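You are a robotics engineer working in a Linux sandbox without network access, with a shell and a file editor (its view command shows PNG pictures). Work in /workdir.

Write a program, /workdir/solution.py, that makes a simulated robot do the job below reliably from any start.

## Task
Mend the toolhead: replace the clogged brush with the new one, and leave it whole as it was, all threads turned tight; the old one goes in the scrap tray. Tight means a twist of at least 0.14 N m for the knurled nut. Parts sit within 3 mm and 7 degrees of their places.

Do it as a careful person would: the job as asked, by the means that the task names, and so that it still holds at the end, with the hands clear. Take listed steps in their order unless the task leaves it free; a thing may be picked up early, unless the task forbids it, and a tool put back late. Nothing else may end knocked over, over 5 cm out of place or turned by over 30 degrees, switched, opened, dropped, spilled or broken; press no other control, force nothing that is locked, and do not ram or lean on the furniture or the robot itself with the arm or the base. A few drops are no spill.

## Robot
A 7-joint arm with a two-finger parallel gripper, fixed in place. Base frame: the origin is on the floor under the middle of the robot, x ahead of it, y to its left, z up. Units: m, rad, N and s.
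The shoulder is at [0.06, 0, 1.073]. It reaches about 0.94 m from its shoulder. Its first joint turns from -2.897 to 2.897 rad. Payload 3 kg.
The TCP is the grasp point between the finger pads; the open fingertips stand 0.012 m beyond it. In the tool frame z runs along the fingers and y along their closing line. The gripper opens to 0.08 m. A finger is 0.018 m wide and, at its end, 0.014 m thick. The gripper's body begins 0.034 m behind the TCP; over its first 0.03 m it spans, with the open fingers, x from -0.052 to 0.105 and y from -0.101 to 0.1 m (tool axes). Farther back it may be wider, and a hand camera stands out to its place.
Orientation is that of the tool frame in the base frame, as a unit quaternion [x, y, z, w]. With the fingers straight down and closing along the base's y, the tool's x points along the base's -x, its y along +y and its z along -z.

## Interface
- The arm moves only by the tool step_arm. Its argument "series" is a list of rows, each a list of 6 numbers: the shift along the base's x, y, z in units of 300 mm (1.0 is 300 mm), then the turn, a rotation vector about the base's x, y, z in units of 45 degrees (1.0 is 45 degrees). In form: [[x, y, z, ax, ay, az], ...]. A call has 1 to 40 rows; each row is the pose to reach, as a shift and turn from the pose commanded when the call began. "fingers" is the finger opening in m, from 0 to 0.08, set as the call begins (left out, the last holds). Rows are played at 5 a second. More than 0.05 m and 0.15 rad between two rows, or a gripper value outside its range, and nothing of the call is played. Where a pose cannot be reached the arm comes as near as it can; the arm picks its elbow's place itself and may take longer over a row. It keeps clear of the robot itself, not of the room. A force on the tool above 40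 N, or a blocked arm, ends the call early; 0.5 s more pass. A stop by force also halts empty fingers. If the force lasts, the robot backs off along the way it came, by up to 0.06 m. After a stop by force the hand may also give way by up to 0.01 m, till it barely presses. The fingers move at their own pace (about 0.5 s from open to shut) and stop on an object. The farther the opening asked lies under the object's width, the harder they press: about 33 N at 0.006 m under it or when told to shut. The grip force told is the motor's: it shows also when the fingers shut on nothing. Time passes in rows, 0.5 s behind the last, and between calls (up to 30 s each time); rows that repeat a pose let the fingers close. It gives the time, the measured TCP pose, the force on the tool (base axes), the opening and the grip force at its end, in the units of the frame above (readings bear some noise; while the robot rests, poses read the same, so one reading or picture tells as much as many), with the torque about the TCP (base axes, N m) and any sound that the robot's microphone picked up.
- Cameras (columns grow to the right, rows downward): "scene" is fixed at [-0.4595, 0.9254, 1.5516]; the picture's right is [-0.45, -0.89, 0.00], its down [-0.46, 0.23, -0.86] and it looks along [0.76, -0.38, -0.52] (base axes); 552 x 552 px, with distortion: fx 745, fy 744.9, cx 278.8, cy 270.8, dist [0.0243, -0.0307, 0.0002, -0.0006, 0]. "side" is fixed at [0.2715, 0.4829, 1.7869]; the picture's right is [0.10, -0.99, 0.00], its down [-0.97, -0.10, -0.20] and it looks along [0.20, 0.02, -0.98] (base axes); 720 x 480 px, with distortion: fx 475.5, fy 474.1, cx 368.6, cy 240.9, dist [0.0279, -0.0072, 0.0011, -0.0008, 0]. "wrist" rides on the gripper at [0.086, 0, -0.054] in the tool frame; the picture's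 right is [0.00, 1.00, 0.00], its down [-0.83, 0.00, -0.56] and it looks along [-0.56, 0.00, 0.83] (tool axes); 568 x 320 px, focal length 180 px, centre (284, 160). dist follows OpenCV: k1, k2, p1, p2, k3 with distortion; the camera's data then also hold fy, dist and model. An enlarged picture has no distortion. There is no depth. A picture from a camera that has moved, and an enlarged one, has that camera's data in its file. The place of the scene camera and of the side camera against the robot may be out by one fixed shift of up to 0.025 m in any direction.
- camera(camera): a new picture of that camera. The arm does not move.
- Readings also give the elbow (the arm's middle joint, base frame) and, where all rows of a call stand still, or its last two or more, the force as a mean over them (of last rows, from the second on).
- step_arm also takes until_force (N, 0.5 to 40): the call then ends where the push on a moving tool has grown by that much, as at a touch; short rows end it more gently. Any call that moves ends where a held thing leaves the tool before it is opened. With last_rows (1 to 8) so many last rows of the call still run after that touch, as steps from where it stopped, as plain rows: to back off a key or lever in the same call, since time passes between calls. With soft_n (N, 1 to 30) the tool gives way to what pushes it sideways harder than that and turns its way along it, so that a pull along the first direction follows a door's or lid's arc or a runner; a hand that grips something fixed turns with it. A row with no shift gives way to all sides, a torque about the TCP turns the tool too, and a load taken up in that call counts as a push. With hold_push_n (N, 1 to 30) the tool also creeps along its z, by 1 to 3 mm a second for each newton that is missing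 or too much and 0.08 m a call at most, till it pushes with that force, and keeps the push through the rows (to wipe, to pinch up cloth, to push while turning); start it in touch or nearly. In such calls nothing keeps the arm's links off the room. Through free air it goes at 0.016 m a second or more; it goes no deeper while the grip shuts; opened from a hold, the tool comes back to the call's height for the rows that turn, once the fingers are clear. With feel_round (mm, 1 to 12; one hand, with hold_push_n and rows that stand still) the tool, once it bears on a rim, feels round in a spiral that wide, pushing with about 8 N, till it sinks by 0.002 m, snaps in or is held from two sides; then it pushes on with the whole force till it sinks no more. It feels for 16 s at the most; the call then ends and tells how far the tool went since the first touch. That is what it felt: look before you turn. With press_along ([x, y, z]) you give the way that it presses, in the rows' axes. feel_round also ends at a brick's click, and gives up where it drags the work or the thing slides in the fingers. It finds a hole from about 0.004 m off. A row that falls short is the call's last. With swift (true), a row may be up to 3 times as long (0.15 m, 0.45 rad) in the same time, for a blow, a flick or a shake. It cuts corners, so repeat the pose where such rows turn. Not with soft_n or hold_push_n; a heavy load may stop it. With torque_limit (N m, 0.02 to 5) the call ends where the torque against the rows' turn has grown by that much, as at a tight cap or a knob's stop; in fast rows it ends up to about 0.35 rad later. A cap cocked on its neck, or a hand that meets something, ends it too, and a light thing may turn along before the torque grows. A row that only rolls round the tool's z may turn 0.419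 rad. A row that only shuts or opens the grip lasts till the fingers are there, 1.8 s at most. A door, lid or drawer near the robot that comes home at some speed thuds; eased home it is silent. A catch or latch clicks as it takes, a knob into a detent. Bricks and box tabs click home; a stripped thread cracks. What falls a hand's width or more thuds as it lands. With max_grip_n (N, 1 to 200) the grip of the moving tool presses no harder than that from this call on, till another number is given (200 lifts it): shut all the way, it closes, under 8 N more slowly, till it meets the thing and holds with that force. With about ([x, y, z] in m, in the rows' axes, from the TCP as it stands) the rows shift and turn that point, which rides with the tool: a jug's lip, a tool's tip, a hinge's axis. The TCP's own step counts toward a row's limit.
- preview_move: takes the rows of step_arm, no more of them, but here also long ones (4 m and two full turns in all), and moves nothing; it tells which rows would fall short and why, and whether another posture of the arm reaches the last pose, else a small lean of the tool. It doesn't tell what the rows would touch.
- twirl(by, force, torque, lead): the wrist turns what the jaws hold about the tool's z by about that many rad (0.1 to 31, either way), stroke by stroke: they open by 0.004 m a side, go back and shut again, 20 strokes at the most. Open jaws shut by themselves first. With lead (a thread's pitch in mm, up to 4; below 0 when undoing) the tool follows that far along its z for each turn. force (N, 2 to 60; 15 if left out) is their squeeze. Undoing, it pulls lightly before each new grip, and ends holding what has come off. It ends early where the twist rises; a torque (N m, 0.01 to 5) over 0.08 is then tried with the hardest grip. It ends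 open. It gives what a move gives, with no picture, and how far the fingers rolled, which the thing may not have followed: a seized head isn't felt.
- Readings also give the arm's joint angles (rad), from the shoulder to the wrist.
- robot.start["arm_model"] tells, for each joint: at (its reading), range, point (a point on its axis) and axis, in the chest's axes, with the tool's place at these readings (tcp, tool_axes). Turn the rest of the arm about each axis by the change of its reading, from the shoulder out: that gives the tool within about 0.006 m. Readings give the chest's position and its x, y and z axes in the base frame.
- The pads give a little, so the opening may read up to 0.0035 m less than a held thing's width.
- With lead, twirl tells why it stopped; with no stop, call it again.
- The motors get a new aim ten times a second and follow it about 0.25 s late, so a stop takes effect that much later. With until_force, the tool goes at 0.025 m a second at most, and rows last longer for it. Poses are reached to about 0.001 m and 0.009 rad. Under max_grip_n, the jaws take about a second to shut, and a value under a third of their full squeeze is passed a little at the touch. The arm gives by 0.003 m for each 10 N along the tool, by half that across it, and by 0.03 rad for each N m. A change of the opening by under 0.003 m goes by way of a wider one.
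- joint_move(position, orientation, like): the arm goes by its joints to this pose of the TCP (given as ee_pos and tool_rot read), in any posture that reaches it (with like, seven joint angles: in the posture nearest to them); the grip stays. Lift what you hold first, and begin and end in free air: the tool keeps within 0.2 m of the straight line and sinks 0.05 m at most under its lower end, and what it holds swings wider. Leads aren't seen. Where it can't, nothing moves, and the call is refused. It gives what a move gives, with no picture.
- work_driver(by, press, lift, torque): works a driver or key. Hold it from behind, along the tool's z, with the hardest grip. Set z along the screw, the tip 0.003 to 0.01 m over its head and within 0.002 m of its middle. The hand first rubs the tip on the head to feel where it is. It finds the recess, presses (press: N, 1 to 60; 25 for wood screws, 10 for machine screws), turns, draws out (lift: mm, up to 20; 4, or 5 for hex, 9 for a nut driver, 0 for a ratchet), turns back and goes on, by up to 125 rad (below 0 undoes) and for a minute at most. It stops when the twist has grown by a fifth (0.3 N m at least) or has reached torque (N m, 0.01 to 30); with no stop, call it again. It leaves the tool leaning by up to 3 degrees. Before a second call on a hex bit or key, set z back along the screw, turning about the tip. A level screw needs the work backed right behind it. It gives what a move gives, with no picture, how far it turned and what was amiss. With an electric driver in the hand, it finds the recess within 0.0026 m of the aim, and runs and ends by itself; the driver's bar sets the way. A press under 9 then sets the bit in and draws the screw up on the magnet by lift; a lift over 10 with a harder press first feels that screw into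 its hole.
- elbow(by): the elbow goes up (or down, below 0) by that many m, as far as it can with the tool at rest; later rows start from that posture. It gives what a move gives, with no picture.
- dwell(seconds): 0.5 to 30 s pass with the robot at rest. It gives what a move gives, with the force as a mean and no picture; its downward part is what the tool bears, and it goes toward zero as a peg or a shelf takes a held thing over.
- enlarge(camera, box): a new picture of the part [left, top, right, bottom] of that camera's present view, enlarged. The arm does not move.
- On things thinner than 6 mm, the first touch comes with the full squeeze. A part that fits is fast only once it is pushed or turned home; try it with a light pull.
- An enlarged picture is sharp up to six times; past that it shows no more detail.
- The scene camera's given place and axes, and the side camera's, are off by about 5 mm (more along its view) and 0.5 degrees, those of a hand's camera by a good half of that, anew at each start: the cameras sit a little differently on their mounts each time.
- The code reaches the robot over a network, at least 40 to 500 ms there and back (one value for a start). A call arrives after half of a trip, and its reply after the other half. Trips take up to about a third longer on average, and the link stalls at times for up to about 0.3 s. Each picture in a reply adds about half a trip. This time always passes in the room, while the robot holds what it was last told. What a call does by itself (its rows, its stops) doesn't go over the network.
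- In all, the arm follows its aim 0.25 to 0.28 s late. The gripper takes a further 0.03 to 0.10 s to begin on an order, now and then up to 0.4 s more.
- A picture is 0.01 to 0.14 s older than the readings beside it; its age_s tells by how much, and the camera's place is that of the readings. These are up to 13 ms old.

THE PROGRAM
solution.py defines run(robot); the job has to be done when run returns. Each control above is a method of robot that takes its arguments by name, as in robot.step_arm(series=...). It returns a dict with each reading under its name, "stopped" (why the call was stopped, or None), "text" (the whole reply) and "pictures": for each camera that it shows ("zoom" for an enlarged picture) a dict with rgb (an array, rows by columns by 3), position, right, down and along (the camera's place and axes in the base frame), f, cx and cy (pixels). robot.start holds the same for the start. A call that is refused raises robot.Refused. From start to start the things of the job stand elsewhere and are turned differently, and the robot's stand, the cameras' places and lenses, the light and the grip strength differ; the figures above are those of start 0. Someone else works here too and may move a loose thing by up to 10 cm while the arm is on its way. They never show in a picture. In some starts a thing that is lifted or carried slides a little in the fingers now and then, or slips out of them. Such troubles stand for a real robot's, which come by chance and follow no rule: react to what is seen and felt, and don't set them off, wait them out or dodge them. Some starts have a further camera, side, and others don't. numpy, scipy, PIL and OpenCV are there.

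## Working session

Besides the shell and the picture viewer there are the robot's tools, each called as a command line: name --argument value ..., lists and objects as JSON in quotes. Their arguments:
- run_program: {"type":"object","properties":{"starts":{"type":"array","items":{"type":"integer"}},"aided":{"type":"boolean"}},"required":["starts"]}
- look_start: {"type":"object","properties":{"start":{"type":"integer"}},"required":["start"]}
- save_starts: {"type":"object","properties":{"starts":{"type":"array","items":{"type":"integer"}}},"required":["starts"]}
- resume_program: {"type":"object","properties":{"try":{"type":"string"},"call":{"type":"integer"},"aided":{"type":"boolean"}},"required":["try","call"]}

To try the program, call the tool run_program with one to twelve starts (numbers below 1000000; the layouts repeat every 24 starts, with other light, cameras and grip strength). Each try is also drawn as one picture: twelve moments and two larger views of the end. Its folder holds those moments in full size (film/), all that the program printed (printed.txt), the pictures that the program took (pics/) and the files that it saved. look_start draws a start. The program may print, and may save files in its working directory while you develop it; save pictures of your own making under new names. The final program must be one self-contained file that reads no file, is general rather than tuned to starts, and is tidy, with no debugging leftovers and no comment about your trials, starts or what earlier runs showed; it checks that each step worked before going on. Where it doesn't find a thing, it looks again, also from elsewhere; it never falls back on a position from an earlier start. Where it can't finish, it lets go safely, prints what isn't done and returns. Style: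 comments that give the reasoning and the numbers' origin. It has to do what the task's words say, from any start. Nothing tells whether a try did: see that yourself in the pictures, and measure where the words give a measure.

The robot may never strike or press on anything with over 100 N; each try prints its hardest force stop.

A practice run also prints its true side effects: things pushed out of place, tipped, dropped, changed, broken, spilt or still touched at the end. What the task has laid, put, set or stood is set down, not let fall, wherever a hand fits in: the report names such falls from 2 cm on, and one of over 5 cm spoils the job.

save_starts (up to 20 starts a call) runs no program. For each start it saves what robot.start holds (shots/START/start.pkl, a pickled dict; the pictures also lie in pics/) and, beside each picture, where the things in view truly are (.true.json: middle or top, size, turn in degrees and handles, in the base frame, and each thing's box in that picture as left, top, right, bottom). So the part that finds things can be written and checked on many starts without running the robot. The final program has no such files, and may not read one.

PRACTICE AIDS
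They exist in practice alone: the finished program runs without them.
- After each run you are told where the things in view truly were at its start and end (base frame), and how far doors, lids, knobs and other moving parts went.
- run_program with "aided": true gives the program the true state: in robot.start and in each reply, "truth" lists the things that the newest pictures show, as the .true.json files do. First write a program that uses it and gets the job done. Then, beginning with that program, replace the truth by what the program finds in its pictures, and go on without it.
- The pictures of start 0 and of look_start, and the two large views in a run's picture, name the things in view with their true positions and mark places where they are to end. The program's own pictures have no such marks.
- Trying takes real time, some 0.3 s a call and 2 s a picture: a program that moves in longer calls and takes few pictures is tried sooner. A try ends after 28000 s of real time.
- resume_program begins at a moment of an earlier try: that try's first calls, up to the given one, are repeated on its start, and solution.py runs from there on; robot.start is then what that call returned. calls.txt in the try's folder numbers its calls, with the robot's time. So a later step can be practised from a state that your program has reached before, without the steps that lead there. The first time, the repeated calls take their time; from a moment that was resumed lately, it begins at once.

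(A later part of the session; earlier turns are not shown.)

```bash
cd /workdir && cat src/shapes.py
```

```text
# ---------------------------------------------------------------------------------------------
# The things of the job. Sizes in mm, as measured on the parts; z = 0 is each one's foot.
# ---------------------------------------------------------------------------------------------

# The dock's plate and pocket, and the toolhead's black cube where it leaves the pocket.
DOCK = [box(55, 36.1, 0, 3, lines="t"), box(32, 32.1, 3, 25, lines="t"), box(22.5, 22.5, 25, 54, lines="b"),
        rod(19, 54, 62, lines=""), rod(11.7, 62, 78, lines="")]
# The cap is clear, so its inner rims show too.
CAP = [rod(22, 0, 106.3, solid=False), cone(22, 20, 106.3, 108.8, solid=False, lines="t"),
       circle(20, 104.8), circle(19.6, 0)]
NUT = [rod(16.2, 0, 43.2, bore=6.5), circle(5.9, 43), circle(6.7, 44), circle(12.5, 0)]
# The rubber buffer and the brass sleeve are alike but for their colour.
RING = [rod(10.5, 0, 11.7, bore=5.2), circle(5.2, 0.2), circle(5.2, 11.5)]
# The brushes have the same handle and collar; on the old one dried paint thickens the ferrule and the bristles.
HANDLE = [cone(1.6, 3.5, 0, 48, lines="bs"), rod(9.4, 48, 58), rod(4.1, 58, 73, lines="s"),
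          cone(4.1, 3.5, 73, 87, lines="st")]
NEW_BRUSH = HANDLE + [rod(3.45, 87, 99, lines="st"), cone(3.4, 2.8, 99, 108.5, lines="st"),
                      cone(2.8, 3.3, 108.5, 112.5, lines="s"), cone(3.3, 2.6, 112.5, 118, lines="s"),
                      cone(2.6, 0.8, 118, 123, lines="s")]
OLD_BRUSH = HANDLE + [rod(3.7, 87, 109, lines="s"), cone(3.7, 4.2, 109, 113, lines="s"),
                      cone(4.2, 3.3, 113, 119, lines="s"), cone(3.3, 1.2, 119, 123, lines="s")]
BRUSH_LENGTH = 124 * MM
BLOCK = [box(65, 25, 0, 52)]
# The tray is 30 high, but its rim is rounded.
TRAY = [box(90, 55, 0, 28.3, solid=False, lines="t")]

# In the order in which lost things are searched for: what may carry or hide another comes first.
SHAPES = {"dock": DOCK, "block": BLOCK, "tray": TRAY, "cap": CAP, "nut": NUT, "old brush": OLD_BRUSH,
          "new brush": NEW_BRUSH, "sleeve": RING, "buffer": RING}
OBLONG = ("dock", "tray", "block")
RINGS = ["buffer", "sleeve"]      # from the bottom up
BRUSHES = ("old brush", "new brush")

# Height of each part's foot over the table in the whole toolhead.
SEAT = {"old brush": 30 * MM, "new brush": 30 * MM, "buffer": 88 * MM, "sleeve": 100 * MM, "nut": 72 * MM,
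        "cap": 54 * MM}
RING_SEATS = (58 * MM, 70 * MM)   # the feet of the two rings, along a brush
THREAD = 5.5 * MM                 # the nut's travel: 3.5 turns of 1.5 mm
BLOCK_HOLE = 35 * MM              # each of the block's two holes, from its middle
BLOCK_SEAT = 4 * MM               # the foot of a brush that stands in the block
FLOORS = {"tray": 4 * MM, "block": 52 * MM, "dock": 3 * MM}      # where a part may come to lie, over the table

# A fit counts if this share of the outline lies on edges. A thing that is there gives over 0.6, most 0.8.
SURE = 0.52


def top_of(shape):
    return max(piece.z1 for piece in shape)


def middle_of(shape, pose):
    return pose.out(top_of(shape) / 2 * UP)


def is_level(pose):
    """Whether a part lies, or leans far, rather than stands on either end."""
    return abs(pose.axis[2]) < 0.9


def flipped(shape, pose):
    """The pose with foot and top exchanged."""
    return pose * Pose(top_of(shape) * UP, turn("x", np.pi))


def lying(name, direction, prop=0.0):
    """The pose of a part on its side, its middle over the origin and its top toward that direction.

    prop is how far its top (below 0: its foot) is raised by leaning on something, in rad.
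    """
    shape = SHAPES[name]
    # A brush rests on its collar and its tip.
    R = turn("z", direction) @ turn("y", np.pi / 2 - (prop or (-0.11 if name in BRUSHES else 0.0)))
    half = top_of(shape) / 2
    return Pose(max(*(piece.a for piece in shape), half * abs(prop)) * UP - half * R[:, 2], R)


def resting(name, any_way):
    """The poses in which a thing can rest on the floor at the origin: upright only, or any way."""
    if name in OBLONG:
        return [standing(0, 0, 0, yaw) for yaw in np.radians(np.arange(0, 180, 7.5))]
    if name in BRUSHES:      # flat, or with one end on the tray's rim
        return [lying(name, d, prop) for d in np.radians(np.arange(0, 360, 5)) for prop in (0, 0.27, -0.27)]
    poses = [standing(0, 0, 0)] + [standing(0, 0, 12 * MM)] * (name == "sleeve")      # that one on the buffer
    # End for end the round parts look nearly alike; a closer look settles that later.
    return poses + [lying(name, d) for d in np.radians(np.arange(0, 180, 10)) if any_way]


def ramp(value, none, full):
    return np.clip((value - none) / (full - none), 0, 1)


def colour(rgb, name):
    """How much each pixel has this colour (0 to 1). Ratios of channels hardly change with the light.

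    As (green against red, green against blue) the table is about (0.23, 0), metal and the cap (0, 0),
    wood (-0.1, 0.15), the tray (-0.48, 0.05), the buffer (-0.47, 0.17), brass (-0.13, 0.4), the nut (0.4, -0.33),
    a brush's handle (-0.2, 0) and the dried paint (0.36, 0.24).
    """
    if name.startswith("not "):
        return 1 - colour(rgb, name[4:])
    r, g, b = np.moveaxis(rgb + 4, -1, 0)
    green, yellow = (g - r) / (g + r), (g - b) / (g + b)
    # Each test ramps from a value that rules the colour out to one that is sure.
    tests = {"table": [(green, 0.05, 0.11), (yellow, -0.2, -0.14)],
             "metal": [(np.abs(green), 0.09, 0.05), (yellow, 0.09, 0.05)],
             "pale": [(green, 0.2, 0.13), (green, -0.2, -0.1), (np.abs(yellow), 0.1, 0.06)],
             "wood": [(green, -0.35, -0.27), (yellow - green, 0.04, 0.12), (yellow, 0.02, 0.07)],
             "brass": [(green, -0.34, -0.26), (green, 0.2, 0.12), (yellow, 0.16, 0.24)],
             "red": [(green, -0.15, -0.3)],
             "blue": [(yellow, -0.1, -0.2)],
             "maroon": [(green, 0.0, -0.1), (yellow, 0.13, 0.08)],
             "paint": [(green, 0.14, 0.24), (yellow, 0.08, 0.15)]}
    return np.prod([ramp(*test) for test in tests[name]], axis=0)


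def spread_over(xs, ys, zs):
    return np.array([[x, y, z] for x in xs for y in ys for z in zs], float) * MM


# Each thing's colours, and points on and beside it that show them.
LOOKS = {"dock": {"metal": spread_over((-48, -38, 38, 48), (-28, 0, 28), (3,))},
         "tray": {"red": spread_over((-75, -25, 25, 75), (-40, 0, 40), (28,))},
         "block": {"wood": spread_over((-55, -18, 0, 18, 55), (-17, 17), (52,))},
         "nut": {"blue": spread_over((-8, 8), (-8, 8), (8, 22, 36))},
         "cap": {"pale": spread_over((-9, 9), (-9, 9), (15, 55, 95))},
         "buffer": {"red": spread_over((-5, 5), (-5, 5), (6,)), "not red": spread_over((0,), (-22, 22), (-8, 6, 20))},
         "sleeve": {"brass": spread_over((-5, 5), (-5, 5), (6,))},
         "old brush": {"paint": spread_over((0,), (0,), (102, 108, 114)),
                       "not table": spread_over((0,), (0,), (30, 42, 65, 78))},
         "new brush": {"maroon": spread_over((0,), (0,), (30, 42, 53)), "metal": spread_over((0,), (0,), (92, 103)),
                       "not maroon": spread_over((0,), (-11, 11), (15, 35))}}


def search(views, name, poses, spots, grain=4 * MM, others=()):
    """Looks for a thing in any of the poses, moved to any of the spots.

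    Gives the pose of each separate find, the best first.
    """
    shape = SHAPES[name]
    masks = [view.uncovered([]) for view in views]
    paints = {tint: [colour(view.rgb, tint) * mask for view, mask in zip(views, masks)] for tint in LOOKS[name]}
    plain = np.array([~hidden(spots + middle_of(shape, poses[0]), view.camera.p, others) for view in views])

    def shares(images, pose, marks, k):
        """For each picture and each of the spots k, the images' mean over the marks."""
        points = spots[k, None] + pose.out(marks)
        return plain[:, k] * [(view.sample(image, uv) * view.inside(uv)).mean(-1)
                              for view, image in zip(views, images) for uv in [view.project(points)]]

    finds = []
    for pose in poses:
        k, worst = np.arange(len(spots)), np.ones(len(spots))
        for tint, marks in LOOKS[name].items():
            if len(k):
                # What is not wholly in one picture at least counts for less: a corner tells too little.
                seen = shares(masks, pose, marks, k)
                worst = np.minimum(worst, shares(paints[tint], pose, marks, k).sum(0) / np.maximum(seen.sum(0), 1.3))
                k, seen, worst = k[worst > 0.45], seen[:, worst > 0.45], worst[worst > 0.45]
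        # The outline depends on the line of sight, so it is made anew for each 6 cm tile.
        tiles = np.floor(spots[k, :2] / 0.06) @ [1, 1000]
        for tile in (tiles == number for number in np.unique(tiles)):
            near = spots[k[tile]]
            centre = near.mean(0)
            edges = np.array([scan(view, shape, [pose.moved(centre)], near - centre, grain, others)[0] for view in views])
            # A find in several pictures counts for more than a find in one.
            score = worst[tile] * (edges * seen[:, tile]).sum(0) / (seen[:, tile].sum(0) + 0.5)
            finds.append((score.max(), pose.moved(near[score.argmax()])))
    separate = []
    for score, pose in sorted(finds, key=lambda find: -find[0]):
        # A clear find scores about 0.7, a small or half hidden one 0.3.
        middle = middle_of(shape, pose)
        if score > 0.2 and all(np.linalg.norm(middle - middle_of(shape, other)) > 0.03 for other in separate):
            separate.append(pose)
    return separate


def fit_resting(views, shape, pose, within, others=(), loose=False):
    """The exact pose of a thing that rests within that distance of pose. Gives that and the support.

    Its height and lean are taken as known, unless loose; then it takes pictures from two sides.
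    """
    middle = middle_of(shape, pose)

    def placed(x):
        R = cv2.Rodrigues(np.array(x[3:], float))[0]
        return Pose(middle + x[:3] + R @ (pose.p - middle), R @ pose.R)

    grain = max(within / 8, 0.7 * MM)
    shifts = np.vstack([grid(within, grain) + z * UP for z in (np.arange(-6, 6.1, 2) * MM if loose else [0])])
    # A step of turn moves the thing's ends by about 1.5 mm.
    step = max(1.5 * MM / np.linalg.norm(np.vstack(rims(shape, pose)) - middle, axis=1).max(), 0.02)
    turnable = shape[0].kind == "box" or is_level(pose)
    yaws = step * np.arange(-5, 6) if turnable else [0]
    trials = [placed([0, 0, 0, 0, 0, yaw]) for yaw in yaws]
    scores = sum(scan(view, shape, trials, shifts, grain, others) for view in views)
    i, j = np.unravel_index(scores.argmax(), scores.shape)
    rise, lean = (3 * MM, 0.08) if loose else (0.05 * MM, 1e-6)
    x, fit = refine(views, lambda x: (shape, placed(x), None), [*shifts[j], 0, 0, yaws[i]],
                        [3 * MM, 3 * MM, rise, lean, lean, 0.05 if turnable else 1e-6], others)
    return placed(x), fit


def ring_colour(views, name, pose, others):
    """The share of a ring's face and side, as far as they show, that has its colour."""
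    ring = RING[0]
    points = pose.out(np.vstack([ring.rim(z * MM, r * MM) for z, r in ((0, 8), (4, 10.5), (8, 10.5), (11.7, 8))]))
    shares = []
    for view in views:
        shown = points[~hidden(points, view.camera.p, [(RING, pose), view.hand, *others])]
        if len(shown):
            shares.append(view.sample(colour(view.rgb, next(iter(LOOKS[name]))), view.project(shown)[None]).ravel())
    # Seen from straight above, the lower ring does not show at all.
    return np.concatenate(shares).mean() if sum(map(len, shares)) > 15 else 1.0


def fit_held(view, shape, held):
    """How a part lies in the fingers, given how it last lay (tool frame). Gives that and the support.

    The pads fix it across their closing line; it can only slide along them and swing between them.
    """
    def placed(x):
        return Pose(x[:3], cv2.Rodrigues(np.array([x[4], x[3], 0.0]))[0]) * held

    steps = np.arange(-12, 12.1) * MM
    shifts = np.array([[x, 0, z] for x in steps for z in steps])
    swings = np.arange(-0.4, 0.41, 0.025)
    scores = scan(view, shape, [view.tool * placed([0, 0, 0, s, 0]) for s in swings], shifts @ view.tool.R.T, MM)
    # Of two like fits the nearer one is likelier.
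    scores *= 1 - 0.7 * np.abs(swings)[:, None] - 8 * np.linalg.norm(shifts, axis=1)
    i, j = np.unravel_index(scores.argmax(), scores.shape)
    x, fit = refine([view], lambda x: (shape, view.tool * placed(x), None), [*shifts[j], swings[i], 0],
                        [1 * MM, 0.3 * MM, 1 * MM, 0.02, 0.005], reaches=(1.2 * MM, 0.8 * MM, 0.5 * MM))
    return placed(x), fit


def calibrate(views, dock):
    """The dock's pose and the wrist camera's mount error, from views of the dock from all round.

    A mount error turns with the hand and the dock does not, so the two can be told apart.
    """
    shape = DOCK + raised([rod(22.5, 0, 109, lines="")], SEAT["cap"] / MM)
    pairs, good = [], []
    for view in views:
        pose, _ = fit_resting([view], shape, dock, 14 * MM)
        x, fit = refine([view], lambda x: (shape, standing(*x), None), [*pose.p, pose.yaw], [5 * MM] * 3 + [0.05])
        if fit > 0.5:
            pairs.append(match(view, shape, standing(*x), MM))
            good.append(view)
    if len(good) < 4:
        return dock, np.zeros(6), 0.0

    def model(x):
        return shape, standing(*x[:4]), x[4:]

    # The camera sits about 3 mm and 0.3 degrees off its given place.
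    start, spread = np.r_[dock.p, dock.yaw, np.zeros(6)], np.r_[[0.02] * 3, 0.1, [4 * MM] * 3, [0.007] * 3]
    x, fit = refine(good, model, solve(good, pairs, model, start, start, spread), spread)
    return standing(*x[:4]), x[4:], fit


class Table:
    """A map of the table from wide pictures: its height, where it is bare, and where something tall stands."""

    CELL = 5 * MM

    def __init__(self, views, shoulder):
        self.views, self.foot = views, shoulder[:2]
        line = np.arange(-1.2, 1.2, self.CELL)
        self.corner = self.foot - 1.2
        self.xy = np.dstack(np.meshgrid(line, line, indexing="ij")) + self.foot
        # Only at the table's true height do the pictures, laid flat, agree on where it shows.
        levels = np.arange(shoulder[2] - 0.5, shoulder[2] - 0.2, 0.01)
        self.z = max(levels, key=self.agreement)
        self.update([])

    def laid_flat(self, z, bodies=(), step=1):
        """For each picture and cell: whether the cell is in plain view, and whether it shows bare table."""
        xy = self.xy[::step, ::step]
        points = np.dstack([xy, np.full(xy.shape[:2], z)])
        seen, bare = [], []
        for view in self.views:
            uv = view.project(points)
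            clear = cv2.erode(view.uncovered(bodies), np.ones((5, 5)))
            seen.append(view.inside(uv) & (view.camera.into(points)[..., 2] > 0.05) & (view.sample(clear, uv) > 0.5))
            bare.append(seen[-1] & (view.sample(colour(view.rgb, "table"), uv) > 0.5))
        return np.array(seen), np.array(bare)

    def agreement(self, z):
        seen, bare = self.laid_flat(z, step=2)
        shared = (seen.sum(0) > 1) & bare.any(0)
        return (bare.sum(0) == seen.sum(0))[shared].sum() / (shared.sum() + 100)

    def update(self, bodies):
        """Redraws the map, given the things that are known."""
        def hull(cells):
            outline_ = cv2.convexHull(np.array(cells, np.int32)[:, ::-1])
            return cv2.fillConvexPoly(np.zeros(self.xy.shape[:2], np.uint8), outline_, 1) > 0

        in_frame, bare = self.laid_flat(self.z)
        seen = self.laid_flat(self.z, bodies)[0]
        # Closing bridges flecks of paint on the table; opening cuts off bluish print on other things.
        bare = ndimage.binary_opening(ndimage.binary_closing(bare.any(0), iterations=1), iterations=3)
        labels, count = ndimage.label(bare)
        if count == 0:
            raise Trouble("the table is not in view")
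        self.bare = labels == np.bincount(labels[bare]).argmax()
        cells = np.argwhere(self.bare)
        self.top = hull(cells)
        # Between the robot and the table is free air. All else that is not explained counts as tall.
        air = hull([*cells, (self.foot - self.corner) / self.CELL]) & ~self.top
        explained = self.bare | ndimage.binary_dilation(air, iterations=4) | (in_frame.any(0) & ~seen.any(0))
        tall = ndimage.binary_opening(~explained, iterations=3)
        distance = ndimage.distance_transform_edt
        self.to_tall = (distance(~tall) - distance(tall)) * self.CELL
        self.to_clutter = distance(self.bare) * self.CELL
        self.to_edge = distance(self.top) * self.CELL

    def at(self, layer, points):
        cells = np.clip(((np.asarray(points)[..., :2] - self.corner) / self.CELL).round(), 0, len(layer) - 1).astype(int)
        return layer[cells[..., 0], cells[..., 1]]

    def spots(self, where):
        return np.c_[self.xy[where], np.full(where.sum(), self.z)]
```

```bash
cd /workdir && cat src/arm.py
```

```text
# ---------------------------------------------------------------------------------------------
# The arm. A stance is [x, y, z, yaw, tilt]: the TCP, the way the wrist camera looks, and how far
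# the hand leans that way (camera on top). The fingers' closing line always stays level.
# ---------------------------------------------------------------------------------------------

class Trouble(Exception):
    """A step did not come out as it should."""


class Slipped(Trouble):
    """A part has left the fingers."""


class Hopeless(Exception):
    """The job cannot be finished."""


FINGERS_DOWN = np.diag([-1.0, 1.0, -1.0])


def stance(point, yaw, tilt):
    return np.r_[point, yaw, tilt]


def tool_at(s):
    return Pose(s[:3], turn("z", s[3]) @ turn("y", s[4]) @ FINGERS_DOWN)


def at_height(s, z):
    return np.r_[s[:2], z, s[3:]]


class Arm:
    # From the arm model: the wrist's centre lies 0.207 m behind the TCP and 0.088 m toward the shoulder,
    # and upper arm and forearm span 0.72 m. The last joint leaves this range of yaw about the arm's bearing.
    WRIST_BACK, WRIST_ASIDE, UPPER_ARM, FOREARM = 0.207, 0.088, 0.327, 0.393
    YAWS = np.radians(np.arange(-95, 186, 10))

    def __init__(self, robot):
        self.robot = robot
        self.shoulder = np.add(robot.start["chest position"], robot.start["arm_model"]["point"][0])
        self.error = np.zeros(6)      # of the wrist camera's mount
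        self.gripped = None           # the width of what is carried
        self.read(robot.start)

    def read(self, reply):
        self.pose = Pose(reply["ee_pos"], Rot.from_quat(reply["tool_rot"]).as_matrix())
        self.opening = reply["grip_width"]
        closing, along = self.pose.R[:, 1], self.pose.R[:, 2]
        # The last joint tells which of the yaws, a full turn apart, the wrist is wound to.
        wound = self.bearing(self.pose.p) - reply["joint angles"][6]
        yaw = wound + wrap(np.arctan2(-closing[0], closing[1]) - wound)
        self.stance = stance(self.pose.p, yaw, np.arctan2(-along @ heading(yaw), -along[2]))

    def call(self, control, **arguments):
        """Uses one of the robot's controls and takes in its readings."""
        try:
            reply = getattr(self.robot, control)(**arguments)
        except self.robot.Refused as refusal:
            raise Trouble(f"the robot refused: {refusal}") from refusal
        if "joint angles" in reply:
            self.read(reply)
        if self.gripped and ("left the tool" in (reply.get("stopped") or "") or self.empty()):
            raise Slipped("a part slipped from the fingers")
        return reply

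    def empty(self):
        """Whether the fingers have shut further than what they carried would let them."""
        return self.opening < self.gripped - 3.5 * MM

    def bearing(self, point):
        return np.arctan2(point[1] - self.shoulder[1], point[0] - self.shoulder[0])

    def wrist(self, s):
        along = tool_at(s).axis
        out = s[:3] - self.WRIST_BACK * along - self.shoulder
        aside = out - along * (out @ along)
        return self.shoulder + out - self.WRIST_ASIDE * aside / np.linalg.norm(aside)

    def hull(self, s):
        """Points on the hand, the wrist and the forearm's end, which rises toward the elbow."""
        wrist = self.wrist(s)
        forearm = wrist - 0.08 * heading(self.bearing(wrist)) + 0.04 * UP
        return np.vstack([tool_at(s).out(HAND), wrist + WRIST, forearm + WRIST])

    def slack(self, s):
        """How much farther the arm could stretch at this stance."""
        return self.UPPER_ARM + self.FOREARM - 5 * MM - np.linalg.norm(self.wrist(s) - self.shoulder)

    def ease(self, s):
        """The slack, or less where the wrist nears its stop: it bends back by 0.58 rad, and more if it can roll aside."""
        wrist, along = self.wrist(s), tool_at(s).axis
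        out, span = heading(self.bearing(wrist)), np.linalg.norm(wrist - self.shoulder)
        cosine = (span ** 2 + self.FOREARM ** 2 - self.UPPER_ARM ** 2) / (2 * span * self.FOREARM)
        # The forearm's axis dips 0.21 rad more than the line from the elbow to the wrist.
        dip = np.arccos(np.clip(cosine, -1, 1)) - np.arcsin((wrist - self.shoulder)[2] / span) + 0.21
        bend = np.arctan2(-along[2], along @ out) - dip
        return min(self.slack(s), self.WRIST_BACK * (bend + 0.58 + 0.4 * abs(along @ np.cross(UP, out))))

    def play(self, rows, **options):
        """Plays rows of (shift, rotation vector) in m and rad. Tells whether it ended at a touch."""
        series = (np.array(rows, float) / ([0.3] * 3 + [np.pi / 4] * 3)).tolist()
        reply = self.call("step_arm", series=series, **options)
        stopped = reply["stopped"] or ""
        if any(key.startswith("out of reach") for key in reply):
            raise Trouble("a pose is out of reach")
        if stopped and ("until_force" not in options or "blocked" in stopped):
            raise Trouble(stopped)
        return bool(stopped)

    def way_to(self, s):
        """The row that leads from the measured pose to this stance."""
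        return np.r_[s[:3] - self.pose.p, Rot.from_matrix(tool_at(s).R @ self.pose.R.T).as_rotvec()]

    def move(self, goal, pace=0.03):
        """Goes straight to a stance, easing in and out, at pace m a row or less."""
        start = self.stance
        # A row's turn is a rotation vector from the call's start, so one call turns 2.4 rad at most.
        legs = int(np.hypot(*(goal - start)[3:]) // 2.4) + 1
        for leg in range(1, legs + 1):
            here, there = self.stance, start + (goal - start) * leg / legs
            need = max(np.linalg.norm((there - here)[:3]) / pace, np.hypot(*(there - here)[3:]) / 0.14)
            n = min(int(1.6 * need) + 1, 40)
            self.play([self.way_to(here + (there - here) * (1 - np.cos(np.pi * k / n)) / 2) for k in range(1, n + 1)])

    def settle(self, goal):
        """Goes to a stance and takes out the last millimetre. The joints stick, so full corrections overshoot."""
        if np.linalg.norm(goal[:3] - self.pose.p) > 4 * MM or np.abs(goal - self.stance)[3:].max() > 0.02:
            self.move(goal, pace=0.015)
        for _ in range(3):
            way = self.way_to(goal)
            if np.linalg.norm(way[:3]) < 0.7 * MM and np.linalg.norm(way[3:]) < 0.009:
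                break
            self.play([0.7 * way])

    def slide(self, goal, force=3.0, stride=8 * MM):
        """Goes up or down the plumb line through goal, in strides that each steer back onto the line.

        Tells whether it met something on the way. A stop counts only if the next stride gets no farther.
        """
        met = None
        while abs(goal[2] - self.pose.p[2]) > 0.7 * MM:
            rest = goal[2] - self.pose.p[2]
            way = 0.5 * self.way_to(goal)
            way[2] = rest / np.ceil(abs(rest) / stride)
            n = int(abs(way[2]) / 0.02) + 1
            if self.play([way * k / n for k in range(1, n + 1)], until_force=force):
                if met is not None and abs(self.pose.p[2] - met) < 1.2 * MM:
                    return True
                met = self.pose.p[2]
            elif abs(rest) <= stride:
                break
        return False

    def fingers(self, opening):
        self.gripped = None
        self.play([np.zeros(6)] * 2, fingers=opening)

    def load(self):
        """The upward force on the tool, as a mean over a second and a half."""
        reply = self.call("dwell", seconds=1.5)
        return reply.get("mean force", reply["ft_force"])[2]

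    def view(self, points=None):
        """A picture from the wrist camera: the whole frame, or enlarged to hold these points."""
        if points is None:
            return View(self.call("camera", camera="wrist")["pictures"]["wrist"], self.opening, self.error)
        q = (self.pose * MOUNT).varied(self.error).into(points)
        size = np.array([568, 320])
        uv = np.clip(180 * q[:, :2] / np.maximum(q[:, 2:], 0.01) + size / 2, 0, size)
        # Past six times an enlarged picture shows no more.
        half = size / 2 * np.clip(((np.ptp(uv, axis=0) + 16) / size).max(), 1 / 6, 1)
        middle = np.clip((uv.min(0) + uv.max(0)) / 2, half, size - half)
        frame = [int(round(v)) for v in (*(middle - half), *(middle + half))]
        return View(self.call("enlarge", camera="wrist", box=frame)["pictures"]["zoom"], self.opening, self.error)


# Points on the hand (tool frame): the given envelope of its body, the open fingers, and the wrist behind.
HAND = np.vstack([spread_over(np.linspace(-52, 105, 10), np.linspace(-101, 101, 13), (-34,)),
                  spread_over((-52, 105), np.linspace(-101, 101, 13), (-55, -75)),
                  spread_over((-9, 9), (-45, -20, 20, 45), (12, -10)),
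                  *[np.c_[0.06 * ROUND[::3], np.full(14, z)] for z in np.arange(-0.1, -0.27, -0.03)]])
# The lower half of the wrist, a ball of 0.08 m.
WRIST = 0.08 * np.array([np.cos(dip) * heading(a) - np.sin(dip) * UP
                         for dip in (0, 0.5, 0.9, 1.3) for a in np.arange(0, 6.2, 0.45)])
```

```bash
cd /workdir && cat src/scene.py
```

```text
# ---------------------------------------------------------------------------------------------
# What stands where, and how the hand gets about among it
# ---------------------------------------------------------------------------------------------

class Scene:
    def __init__(self, robot):
        self.arm = Arm(robot)
        self.table = None
        self.places = {}        # the pose of each thing that is not in the fingers
        self.lost = []          # the things whose pose is in doubt
        self.load = {}          # the parts in the fingers, each with its height along the first one
        self.held = None        # the first one's pose in the tool frame
        self.goal = None        # the stance that the present step works from
        self.shunned = []       # the stances from which a step has failed

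    @property
    def name(self):
        return next(iter(self.load), None)

    @staticmethod
    def shape_of(parts):
        return [piece for name, height in parts.items() for piece in raised(SHAPES[name], height / MM)]

    def bodies(self, without=()):
        return [(SHAPES[name], pose) for name, pose in self.places.items() if name not in (*without, *self.lost)]

    def in_hand(self, tool=None):
        return [(self.shape_of(self.load), (tool or self.arm.pose) * self.held)] if self.load else []

    def seat(self, name):
        return Pose(self.places["dock"].p + SEAT[name] * UP)

    def brush_tip(self):
        """The height of a brush's tip in the toolhead."""
        return self.seat("new brush").p[2] + BRUSH_LENGTH

    def on_head(self, name):
        pose = self.places.get(name)
        return pose is not None and pose.axis[2] > 0.9 and np.hypot(*(pose.p - self.places["dock"].p)[:2]) < 0.012

    def over(self, name, points):
        """Which points lie over the floor of the tray, the top of the block or the plate of the dock."""
        piece = SHAPES[name][0]
        return (np.abs(self.places[name].into(points)[..., :2]) < [piece.a, piece.b]).all(-1)

    def floor(self, points):
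        """The points, set down on whatever lies under them."""
        z = np.full(len(points), self.table.z)
        for name, height in FLOORS.items():
            z[self.over(name, points)] += height
        return np.c_[points[:, :2], z]

    def threaded(self, brush):
        """The rings that are on a brush, from its collar up."""
        if brush not in self.places:
            return []
        middles = {ring: self.places[brush].into(middle_of(RING, self.places[ring]))
                   for ring in RINGS if ring in self.places and ring not in self.lost}
        on = [ring for ring, p in middles.items() if np.hypot(*p[:2]) < 6 * MM and 0.05 < p[2] < BRUSH_LENGTH]
        return sorted(on, key=lambda ring: middles[ring][2])

    def riders(self, name):
        """The part and those that ride on it, each with its height along it once it is upright."""
        parts = {name: 0.0}
        if name in BRUSHES:
            parts.update(zip(self.threaded(name), RING_SEATS))
        elif name == "buffer" and "sleeve" not in self.lost:
            if np.linalg.norm(self.places["sleeve"].p - self.places[name].out(12 * MM * UP)) < 5 * MM:
                parts["sleeve"] = 12 * MM
        return parts

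    def together(self, name):
        """The things that stand on or in one another with this one, itself included."""
        here = self.places[name]
        if is_level(here):
            return [name, *self.threaded(name)]
        return [n for n, pose in self.places.items() if np.hypot(*(pose.p - here.p)[:2]) < BLOCK_HOLE + 4 * MM]

    def relocate(self, name, pose):
        """Notes a thing's new pose. What is in the block or the tray goes with it."""
        old = self.places[name]
        if name in ("block", "tray"):
            pose = standing(*pose.p, old.yaw + wrap(2 * (pose.yaw - old.yaw)) / 2)
            for part, place in self.places.items():
                if part not in OBLONG and self.over(name, middle_of(SHAPES[part], place)):
                    self.places[part] = pose * old.inverse() * place
        self.places[name] = pose
        if name in self.lost:
            self.lost.remove(name)

    def lose(self, *names):
        self.lost += [name for name in names if name not in self.lost]

    # ----- choosing stances -----

    def swept(self, s):
        """Points on the hand and on its load."""
        return np.vstack([self.arm.hull(s), *(p for body in self.in_hand(tool_at(s)) for p in rims(*body))])

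    def board_gaps(self, points):
        """The gap to the tall things (the leaflet, 0.27 m high): if they were upright, and as it leans back."""
        height = points[:, 2] - self.table.z
        gap = self.table.at(self.table.to_tall, points) + 2 * np.maximum(height - 0.27, 0)
        return gap.min(), (gap + 0.4 * height).min()

    def yaws(self, point):
        return self.arm.bearing(point) + self.arm.YAWS

    def best(self, stances, ignore):
        """Of these stances the one with most room and reach, as (cost, stance). Up to a cost of 4 it is easy."""
        arm = self.arm
        tops = np.vstack([points[::3] for body in self.bodies(ignore) for points in rims(*body)])
        best = (np.inf, None)
        for s in stances:
            high = at_height(s, self.table.z + 0.27)
            slack = min(arm.ease(s), arm.ease(high), arm.ease(self.vantage(high)))
            if slack < 0:
                continue
            points = arm.hull(s)
            upright, leaning = self.board_gaps(points)
            # The things count as columns that reach down to the table.
            apart = points[:, None] - tops[np.hypot(*(tops - s[:3])[:, :2].T) < 0.4]
            apart[..., 2] = np.maximum(apart[..., 2], 0)
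            gap = min(np.linalg.norm(apart, axis=2).min(initial=1), leaning)
            # 3 cm of room and of reach are plenty, and 1 cm over the table; then the shortest turn wins.
            lack = np.maximum([0.03 - gap, 0.3 * (0.04 - upright), 0.6 * (0.03 - slack),
                               self.table.z + 0.01 - points[:, 2].min()], 0) / 0.01
            failures = sum((np.abs(s - other) < [0.03, 0.03, 0.03, 0.6, 0.2]).all() for other in self.shunned)
            cost = lack @ lack + 0.05 * abs(s[3] - arm.stance[3]) + 3 * failures
            if cost < best[0]:
                best = (cost, s)
        return best

    def parking(self):
        """A bare spot for the held part, in easy reach and where the hand (0.145 m round) has room to work."""
        table, arm = self.table, self.arm
        spots = table.spots((table.to_clutter > 0.04) & (table.to_edge > 0.05))
        spots = spots[np.abs(np.linalg.norm((spots - arm.shoulder)[:, :2], axis=1) - 0.56) < 0.16]
        if len(spots) == 0:
            raise Trouble("there is no room on the table")

        def nearer_than(room, point):
            return np.maximum(room - np.linalg.norm((spots - point)[:, :2], axis=1), 0)

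        tall = self.name == "cap"
        cost = np.linalg.norm(spots - self.places["dock"].p, axis=1)
        for other, pose in self.places.items():
            cost += 8 * nearer_than(0.19 if other in ("tray", "cap") else 0.21 if tall else 0.14, pose.p)
            if tall and other in OBLONG:
                # A hand that leans toward the robot has its wrist low, 0.2 m that way.
                cost += 4 * nearer_than(0.14, pose.p - 0.2 * heading(arm.bearing(pose.p)))
        cost += 5 * np.maximum(0.13 - table.at(table.to_edge, spots), 0)
        cost += 8 * np.maximum(0.15 - table.at(table.to_tall, spots), 0)
        return spots[cost.argmin()]

    def aloft(self, s):
        """The stance, raised till the hand and its load pass 2 cm over a whole toolhead."""
        return at_height(s, s[2] + self.seat("cap").p[2] + top_of(CAP) + 0.02 - self.swept(s)[:, 2].min())

    @staticmethod
    def vantage(s):
        """A leaning hand has its fingers in the camera's way, so it looks from a little behind."""
        return np.r_[s[:3] + 0.085 * np.sin(max(s[4], 0)) * heading(s[3]), s[3:]]

    def lookout(self, point, side):
        """A stance from which the camera sees the point at a slant, looking that many rad off the arm's bearing."""
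        bearing = self.arm.bearing(point)
        s = self.aloft(stance(point - 0.07 * heading(bearing + side), bearing + side, 0))
        for _ in range(40):
            if self.arm.slack(s) > 0.01 and self.board_gaps(self.swept(s))[1] > 0.03:
                break
            s[:3] -= 0.01 * heading(bearing)
        return s

    def travel(self, goal):
        """Rises, goes over everything and ends aloft over goal; nearer to the robot where need be."""
        arm = self.arm
        z = max(self.aloft(arm.stance + k * (goal - arm.stance))[2] for k in (0, 0.5, 1))
        start, end = at_height(arm.stance, max(z, arm.pose.p[2])), at_height(goal, z)
        least = min(arm.ease(start), arm.ease(end), 0.01) - MM

        def drawn_in(s, radius):
            out = (s[:3] - arm.shoulder)[:2]
            return np.r_[arm.shoulder[:2] + out * min(1, radius / np.linalg.norm(out)), s[2:]]

        def margin(route):
            steps = [a + k * (b - a) for a, b in zip(route, route[1:]) for k in np.linspace(0, 1, 13)]
            return min(min(arm.ease(s) - least, self.board_gaps(self.swept(s))[1] - 0.025, 0) for s in steps)

        for s in max(([start, drawn_in(start, r), drawn_in(end, r), end] for r in (1.0, 0.7, 0.62, 0.54)), key=margin):
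            if np.abs(s - arm.stance).max() > 4 * MM:
                arm.move(s)
        if z - self.aloft(goal)[2] > 0.02:
            arm.move(self.aloft(goal))

    def approach(self, planner):
        """Goes to look at the stance that planner gives, and plans anew while things turn out to have moved."""
        for _ in range(5):
            self.goal = planner()
            if self.goal is None:
                raise Trouble("the place is out of reach")
            self.travel(self.vantage(self.goal))
            if not self.glance(self.arm.view()):
                return self.goal
        raise Trouble("the things keep moving")

    # ----- finding and measuring things -----

    def survey(self, camera):
        """Maps the table from above and finds the dock, the tray and the block."""
        arm = self.arm
        # The fixed camera points at the work, which gives the first bearing to look in.
        eye, along = np.array(camera["position"]), np.array(camera["along"])
        ahead = arm.bearing(eye + along * (arm.shoulder[2] - 0.3 - eye[2]) / along[2])
        height = arm.shoulder[2] + 0.05
        arm.move(at_height(arm.stance, max(height, arm.pose.p[2])))
        views = []
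        for bearings in ((-0.36, 0, 0.36), (0.7, 0.18, -0.18, -0.7), (-1.1, -1.5, 1.1, 1.5)):
            for bearing in ahead + np.array(bearings):
                point = [*(arm.shoulder + 0.55 * heading(bearing))[:2], height]
                arm.move(stance(point, (ahead + bearing) / 2, 0.3), pace=0.04)
                views.append(arm.view())
            table = self.table = Table(views, arm.shoulder)
            # The things show as islands in the bare table.
            islands = table.top & (table.to_clutter < 0.012) & ndimage.binary_dilation(table.bare, iterations=16)
            self.places = {}
            for name in OBLONG:
                for pose in search(views, name, resting(name, False), table.spots(islands), table.CELL)[:1]:
                    self.places[name] = fit_resting(views, SHAPES[name], pose, 8 * MM)[0]
            if len(self.places) == len(OBLONG):
                return
        raise Trouble("not found on the table: " + ", ".join(n for n in OBLONG if n not in self.places))

    def measure_toolhead(self):
        """Looks at the dock from all round, which gives its place, the table's height and the camera's error."""
        arm, table, dock = self.arm, self.table, self.places["dock"]
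        bearing = arm.bearing(dock.p)
        views = []
        # Yaw, tilt and height over the table. Two heights and a strong lean pin down the camera's depth.
        for yaw, tilt, height in ((0.0, 0.0, 0.33), (-0.9, 0.0, 0.22), (0.7, 0.0, 0.22), (2.2, 0.0, 0.22),
                                  (2.6, 0.8, 0.25), (3.1, 0.3, 0.38)):
            s = self.vantage(stance(dock.p + height * UP, bearing + yaw, tilt))
            while arm.slack(s) < 0.005:
                s[:3] -= 0.01 * heading(bearing)
            arm.move(s, pace=0.04)
            views.append(arm.view(np.vstack(rims(DOCK, dock)) * 1.25 - 0.25 * dock.p))
        table.views.append(arm.view())
        dock, error, fit = calibrate(views, dock)
        if fit < 0.6:
            raise Trouble("the dock could not be measured")
        self.places["dock"], table.z, arm.error = dock, dock.p[2], error
        for view in table.views:
            view.camera = view.given.varied(error)
        for name in ("tray", "block"):
            rough = standing(*self.places[name].p[:2], table.z, self.places[name].yaw)
            self.places[name] = fit_resting(table.views, SHAPES[name], rough, 20 * MM)[0]
        for name in ("cap", "nut", *RINGS, "old brush"):
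            self.places[name] = self.seat(name)
        self.places["new brush"] = max(self.holes(), key=lambda hole: sum(
            scan(view, NEW_BRUSH[1:], [hole], grid(3 * MM, MM), MM).max() for view in table.views))
        table.update(self.bodies())

    def holes(self):
        """The poses of a brush that stands in either hole of the block."""
        return [Pose(self.places["block"].out([side * BLOCK_HOLE, 0, BLOCK_SEAT])) for side in (1, -1)]

    def glance(self, view):
        """Checks the loose things that stand in view, since someone may have moved them. Tells whether one has."""
        moved = False
        for name in ("block", "tray", "cap", "nut"):
            old = self.places.get(name)
            if old is None or old.axis[2] < 0.9 or old.p[2] > self.table.z + 3 * MM:
                continue
            shape, others = SHAPES[name], self.in_hand() + self.bodies([name])
            before = support([view], shape, old, others)
            if before > 0.85:
                continue
            spots = old.p + grid(0.13, 4 * MM)
            for pose in search([view], name, resting(name, False), spots[self.table.at(self.table.to_edge, spots) > 0])[:1]:
                pose, fit = fit_resting([view], shape, pose, 6 * MM, others)
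                # A shift of up to 4 pixels may be the camera's own error.
                shifted = np.linalg.norm(pose.p - old.p) * view.scale(pose.p) > 4
                if fit > max(before + 0.15, SURE) and (shifted or before < 0.3):
                    self.relocate(name, pose)
                    moved |= shifted
        return moved

    def close_view(self, shape, pose, margin):
        points = np.vstack(rims(shape, pose))
        return self.arm.view(np.vstack([points + d for d in margin * np.vstack([np.eye(3), -np.eye(3)])]))

    def accept(self, parts, views, pose, fit):
        """Notes the pose of a stack if it fits the pictures; rings must also show their colour."""
        poses = {name: pose * Pose(height * UP) for name, height in parts.items()}
        others = self.in_hand() + self.bodies(parts) + [(self.shape_of(parts), pose)]
        good = fit > SURE and all(ring_colour(views, ring, poses[ring], others) > 0.4 for ring in RINGS if ring in parts)
        for name in poses if good else ():
            self.relocate(name, poses[name])
        return good

    def measure(self, name, within=6 * MM):
        """Measures a thing with its riders in an enlarged picture, from where the hand is. Tells whether it is there."""
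        pose = self.places[name]
        parts = {name: 0.0} if is_level(pose) else self.riders(name)
        shape, others = self.shape_of(parts), self.in_hand() + self.bodies(parts)
        views = [self.close_view(shape, pose, 1.5 * within)]
        return self.accept(parts, views, *fit_resting(views, shape, pose, within, others))

    def require(self, name, within=6 * MM):
        """Measures a thing that has to be there. One that turns out to be farther off is measured once more."""
        if not (self.measure(name, within) or self.measure(name, 3 * within) and self.measure(name, within)):
            self.lose(*self.riders(name))
            raise Trouble(f"the {name} is not where it should be")

    def two_views(self, name, guess):
        """Enlarged pictures of a place from two sides, which give a thing's height and lean as well."""
        views = []
        for side in (1.0, -1.0):
            self.travel(self.lookout(middle_of(SHAPES[name], guess), side))
            views.append(self.close_view(SHAPES[name], guess, 15 * MM))
        return views

    def identify(self, name, guess, views):
        """Fits a thing either way up, and a brush with or without the rings. Tells whether it is there."""
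        options = [({name: 0.0}, guess)]
        if name in ("cap", "nut"):
            options.append(({name: 0.0}, flipped(SHAPES[name], guess)))
        elif name in BRUSHES and set(RINGS) <= set(self.lost):
            options.append(({name: 0.0, **dict(zip(RINGS, RING_SEATS))}, guess))
        fits = [(parts, *fit_resting(views, self.shape_of(parts), pose, 8 * MM, self.in_hand() + self.bodies(parts),
                                     loose=name not in OBLONG)) for parts, pose in options]
        # The clear cap looks nearly the same upside down, but is far likelier to stand as it was carried.
        fits.sort(key=lambda fit: -fit[2] - 0.05 * fit[1].axis[2])
        return any(self.accept(parts, views, pose, fit) for parts, pose, fit in fits)

    def posts(self, name):
        """The poses of a part that sits on or in another thing, wholly or partly."""
        def along(start, length):
            return [start * Pose(height * UP) for height in np.arange(0, length, 2 * MM)]

        if name in RINGS:
            return [pose for brush in BRUSHES if brush in self.places and brush not in self.lost
                    for pose in along(self.places[brush] * Pose(RING_SEATS[0] * UP), 0.056)]
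        starts = [] if name in OBLONG else [self.seat(name)]
        if name in BRUSHES:
            # The other brush looks alike, so its place is left out.
            taken = [pose.p for other, pose in self.places.items() if other in BRUSHES and other != name]
            starts = [start for start in starts + self.holes() if all(np.linalg.norm(start.p - p) > 0.02 for p in taken)]
        return [pose for start in starts for pose in along(start, 0.012)]

    def on_posts(self, name, views):
        """The post that the part most likely is on by these pictures, if any."""
        posts = self.posts(name)
        scores = [np.mean([scan(view, SHAPES[name], [pose], grid(MM, MM), 2 * MM, self.bodies()).max() for view in views])
                  for pose in posts]
        found = [posts[np.argmax(scores)]] if max(scores, default=0) > 0.25 else []
        if name == "buffer" and "sleeve" not in self.lost:      # the sleeve hides it, if it is still on top
            found.append(self.places["sleeve"] * Pose(-12 * MM * UP))
        return found

    def on_floor(self, name, views, around, radius, grain):
        """Where the thing may stand or lie by these pictures, within that radius of a point; the likeliest first."""
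        table = self.table
        spots = around + grid(radius, grain)
        spots = spots[(table.at(table.to_edge, spots) > 0) & (table.at(table.to_tall, spots) > 0)]
        spots = np.c_[spots[:, :2], np.full(len(spots), table.z)] if name in OBLONG else self.floor(spots)
        return search(views, name, resting(name, True), spots, grain, self.bodies())

    def find(self, name):
        """Looks for a lost thing: from all sides round its last place, then to the left and to the right."""
        last, tried = self.places[name].p, []
        for aside in (0, 0.25, -0.25):
            point, views = last + aside * heading(self.arm.bearing(last) + np.pi / 2), []
            # A part that falls from the hand's height rolls up to 0.4 m.
            for sides, radius in (((1.0, -0.6), 0.2), ((2.2, 3.1), 0.42)):
                for side in sides:
                    self.travel(self.lookout(point, side))
                    views.append(self.arm.view())
                    self.glance(views[-1])
                    if name not in self.lost:
                        return
                if any(self.identify(name, guess, self.two_views(name, guess)) for guess in self.on_posts(name, views)):
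                    return
                guesses = [guess for guess in self.on_floor(name, views, point, radius, 5 * MM)
                           if all(np.linalg.norm(guess.p - other.p) > 0.01 for other in tried)]
                for guess in guesses[:3]:
                    # The close pictures tell better how it lies, and whether its colours are right.
                    close = self.two_views(name, guess)
                    for pose in self.on_floor(name, close, middle_of(SHAPES[name], guess), 12 * MM, 2 * MM)[:1]:
                        if self.identify(name, pose, close):
                            return
                    tried.append(guess)
        raise Hopeless(f"the {name} is nowhere to be seen")

    def measure_held(self):
        """Sees how the load lies in the fingers now, since it may have slid."""
        (shape, pose), = self.in_hand()
        held, fit = fit_held(self.close_view(shape, pose, 8 * MM), shape, self.held)
        # Little else can lie between the fingers, so less support will do.
        if fit > 0.8 * SURE:
            self.held = held
```

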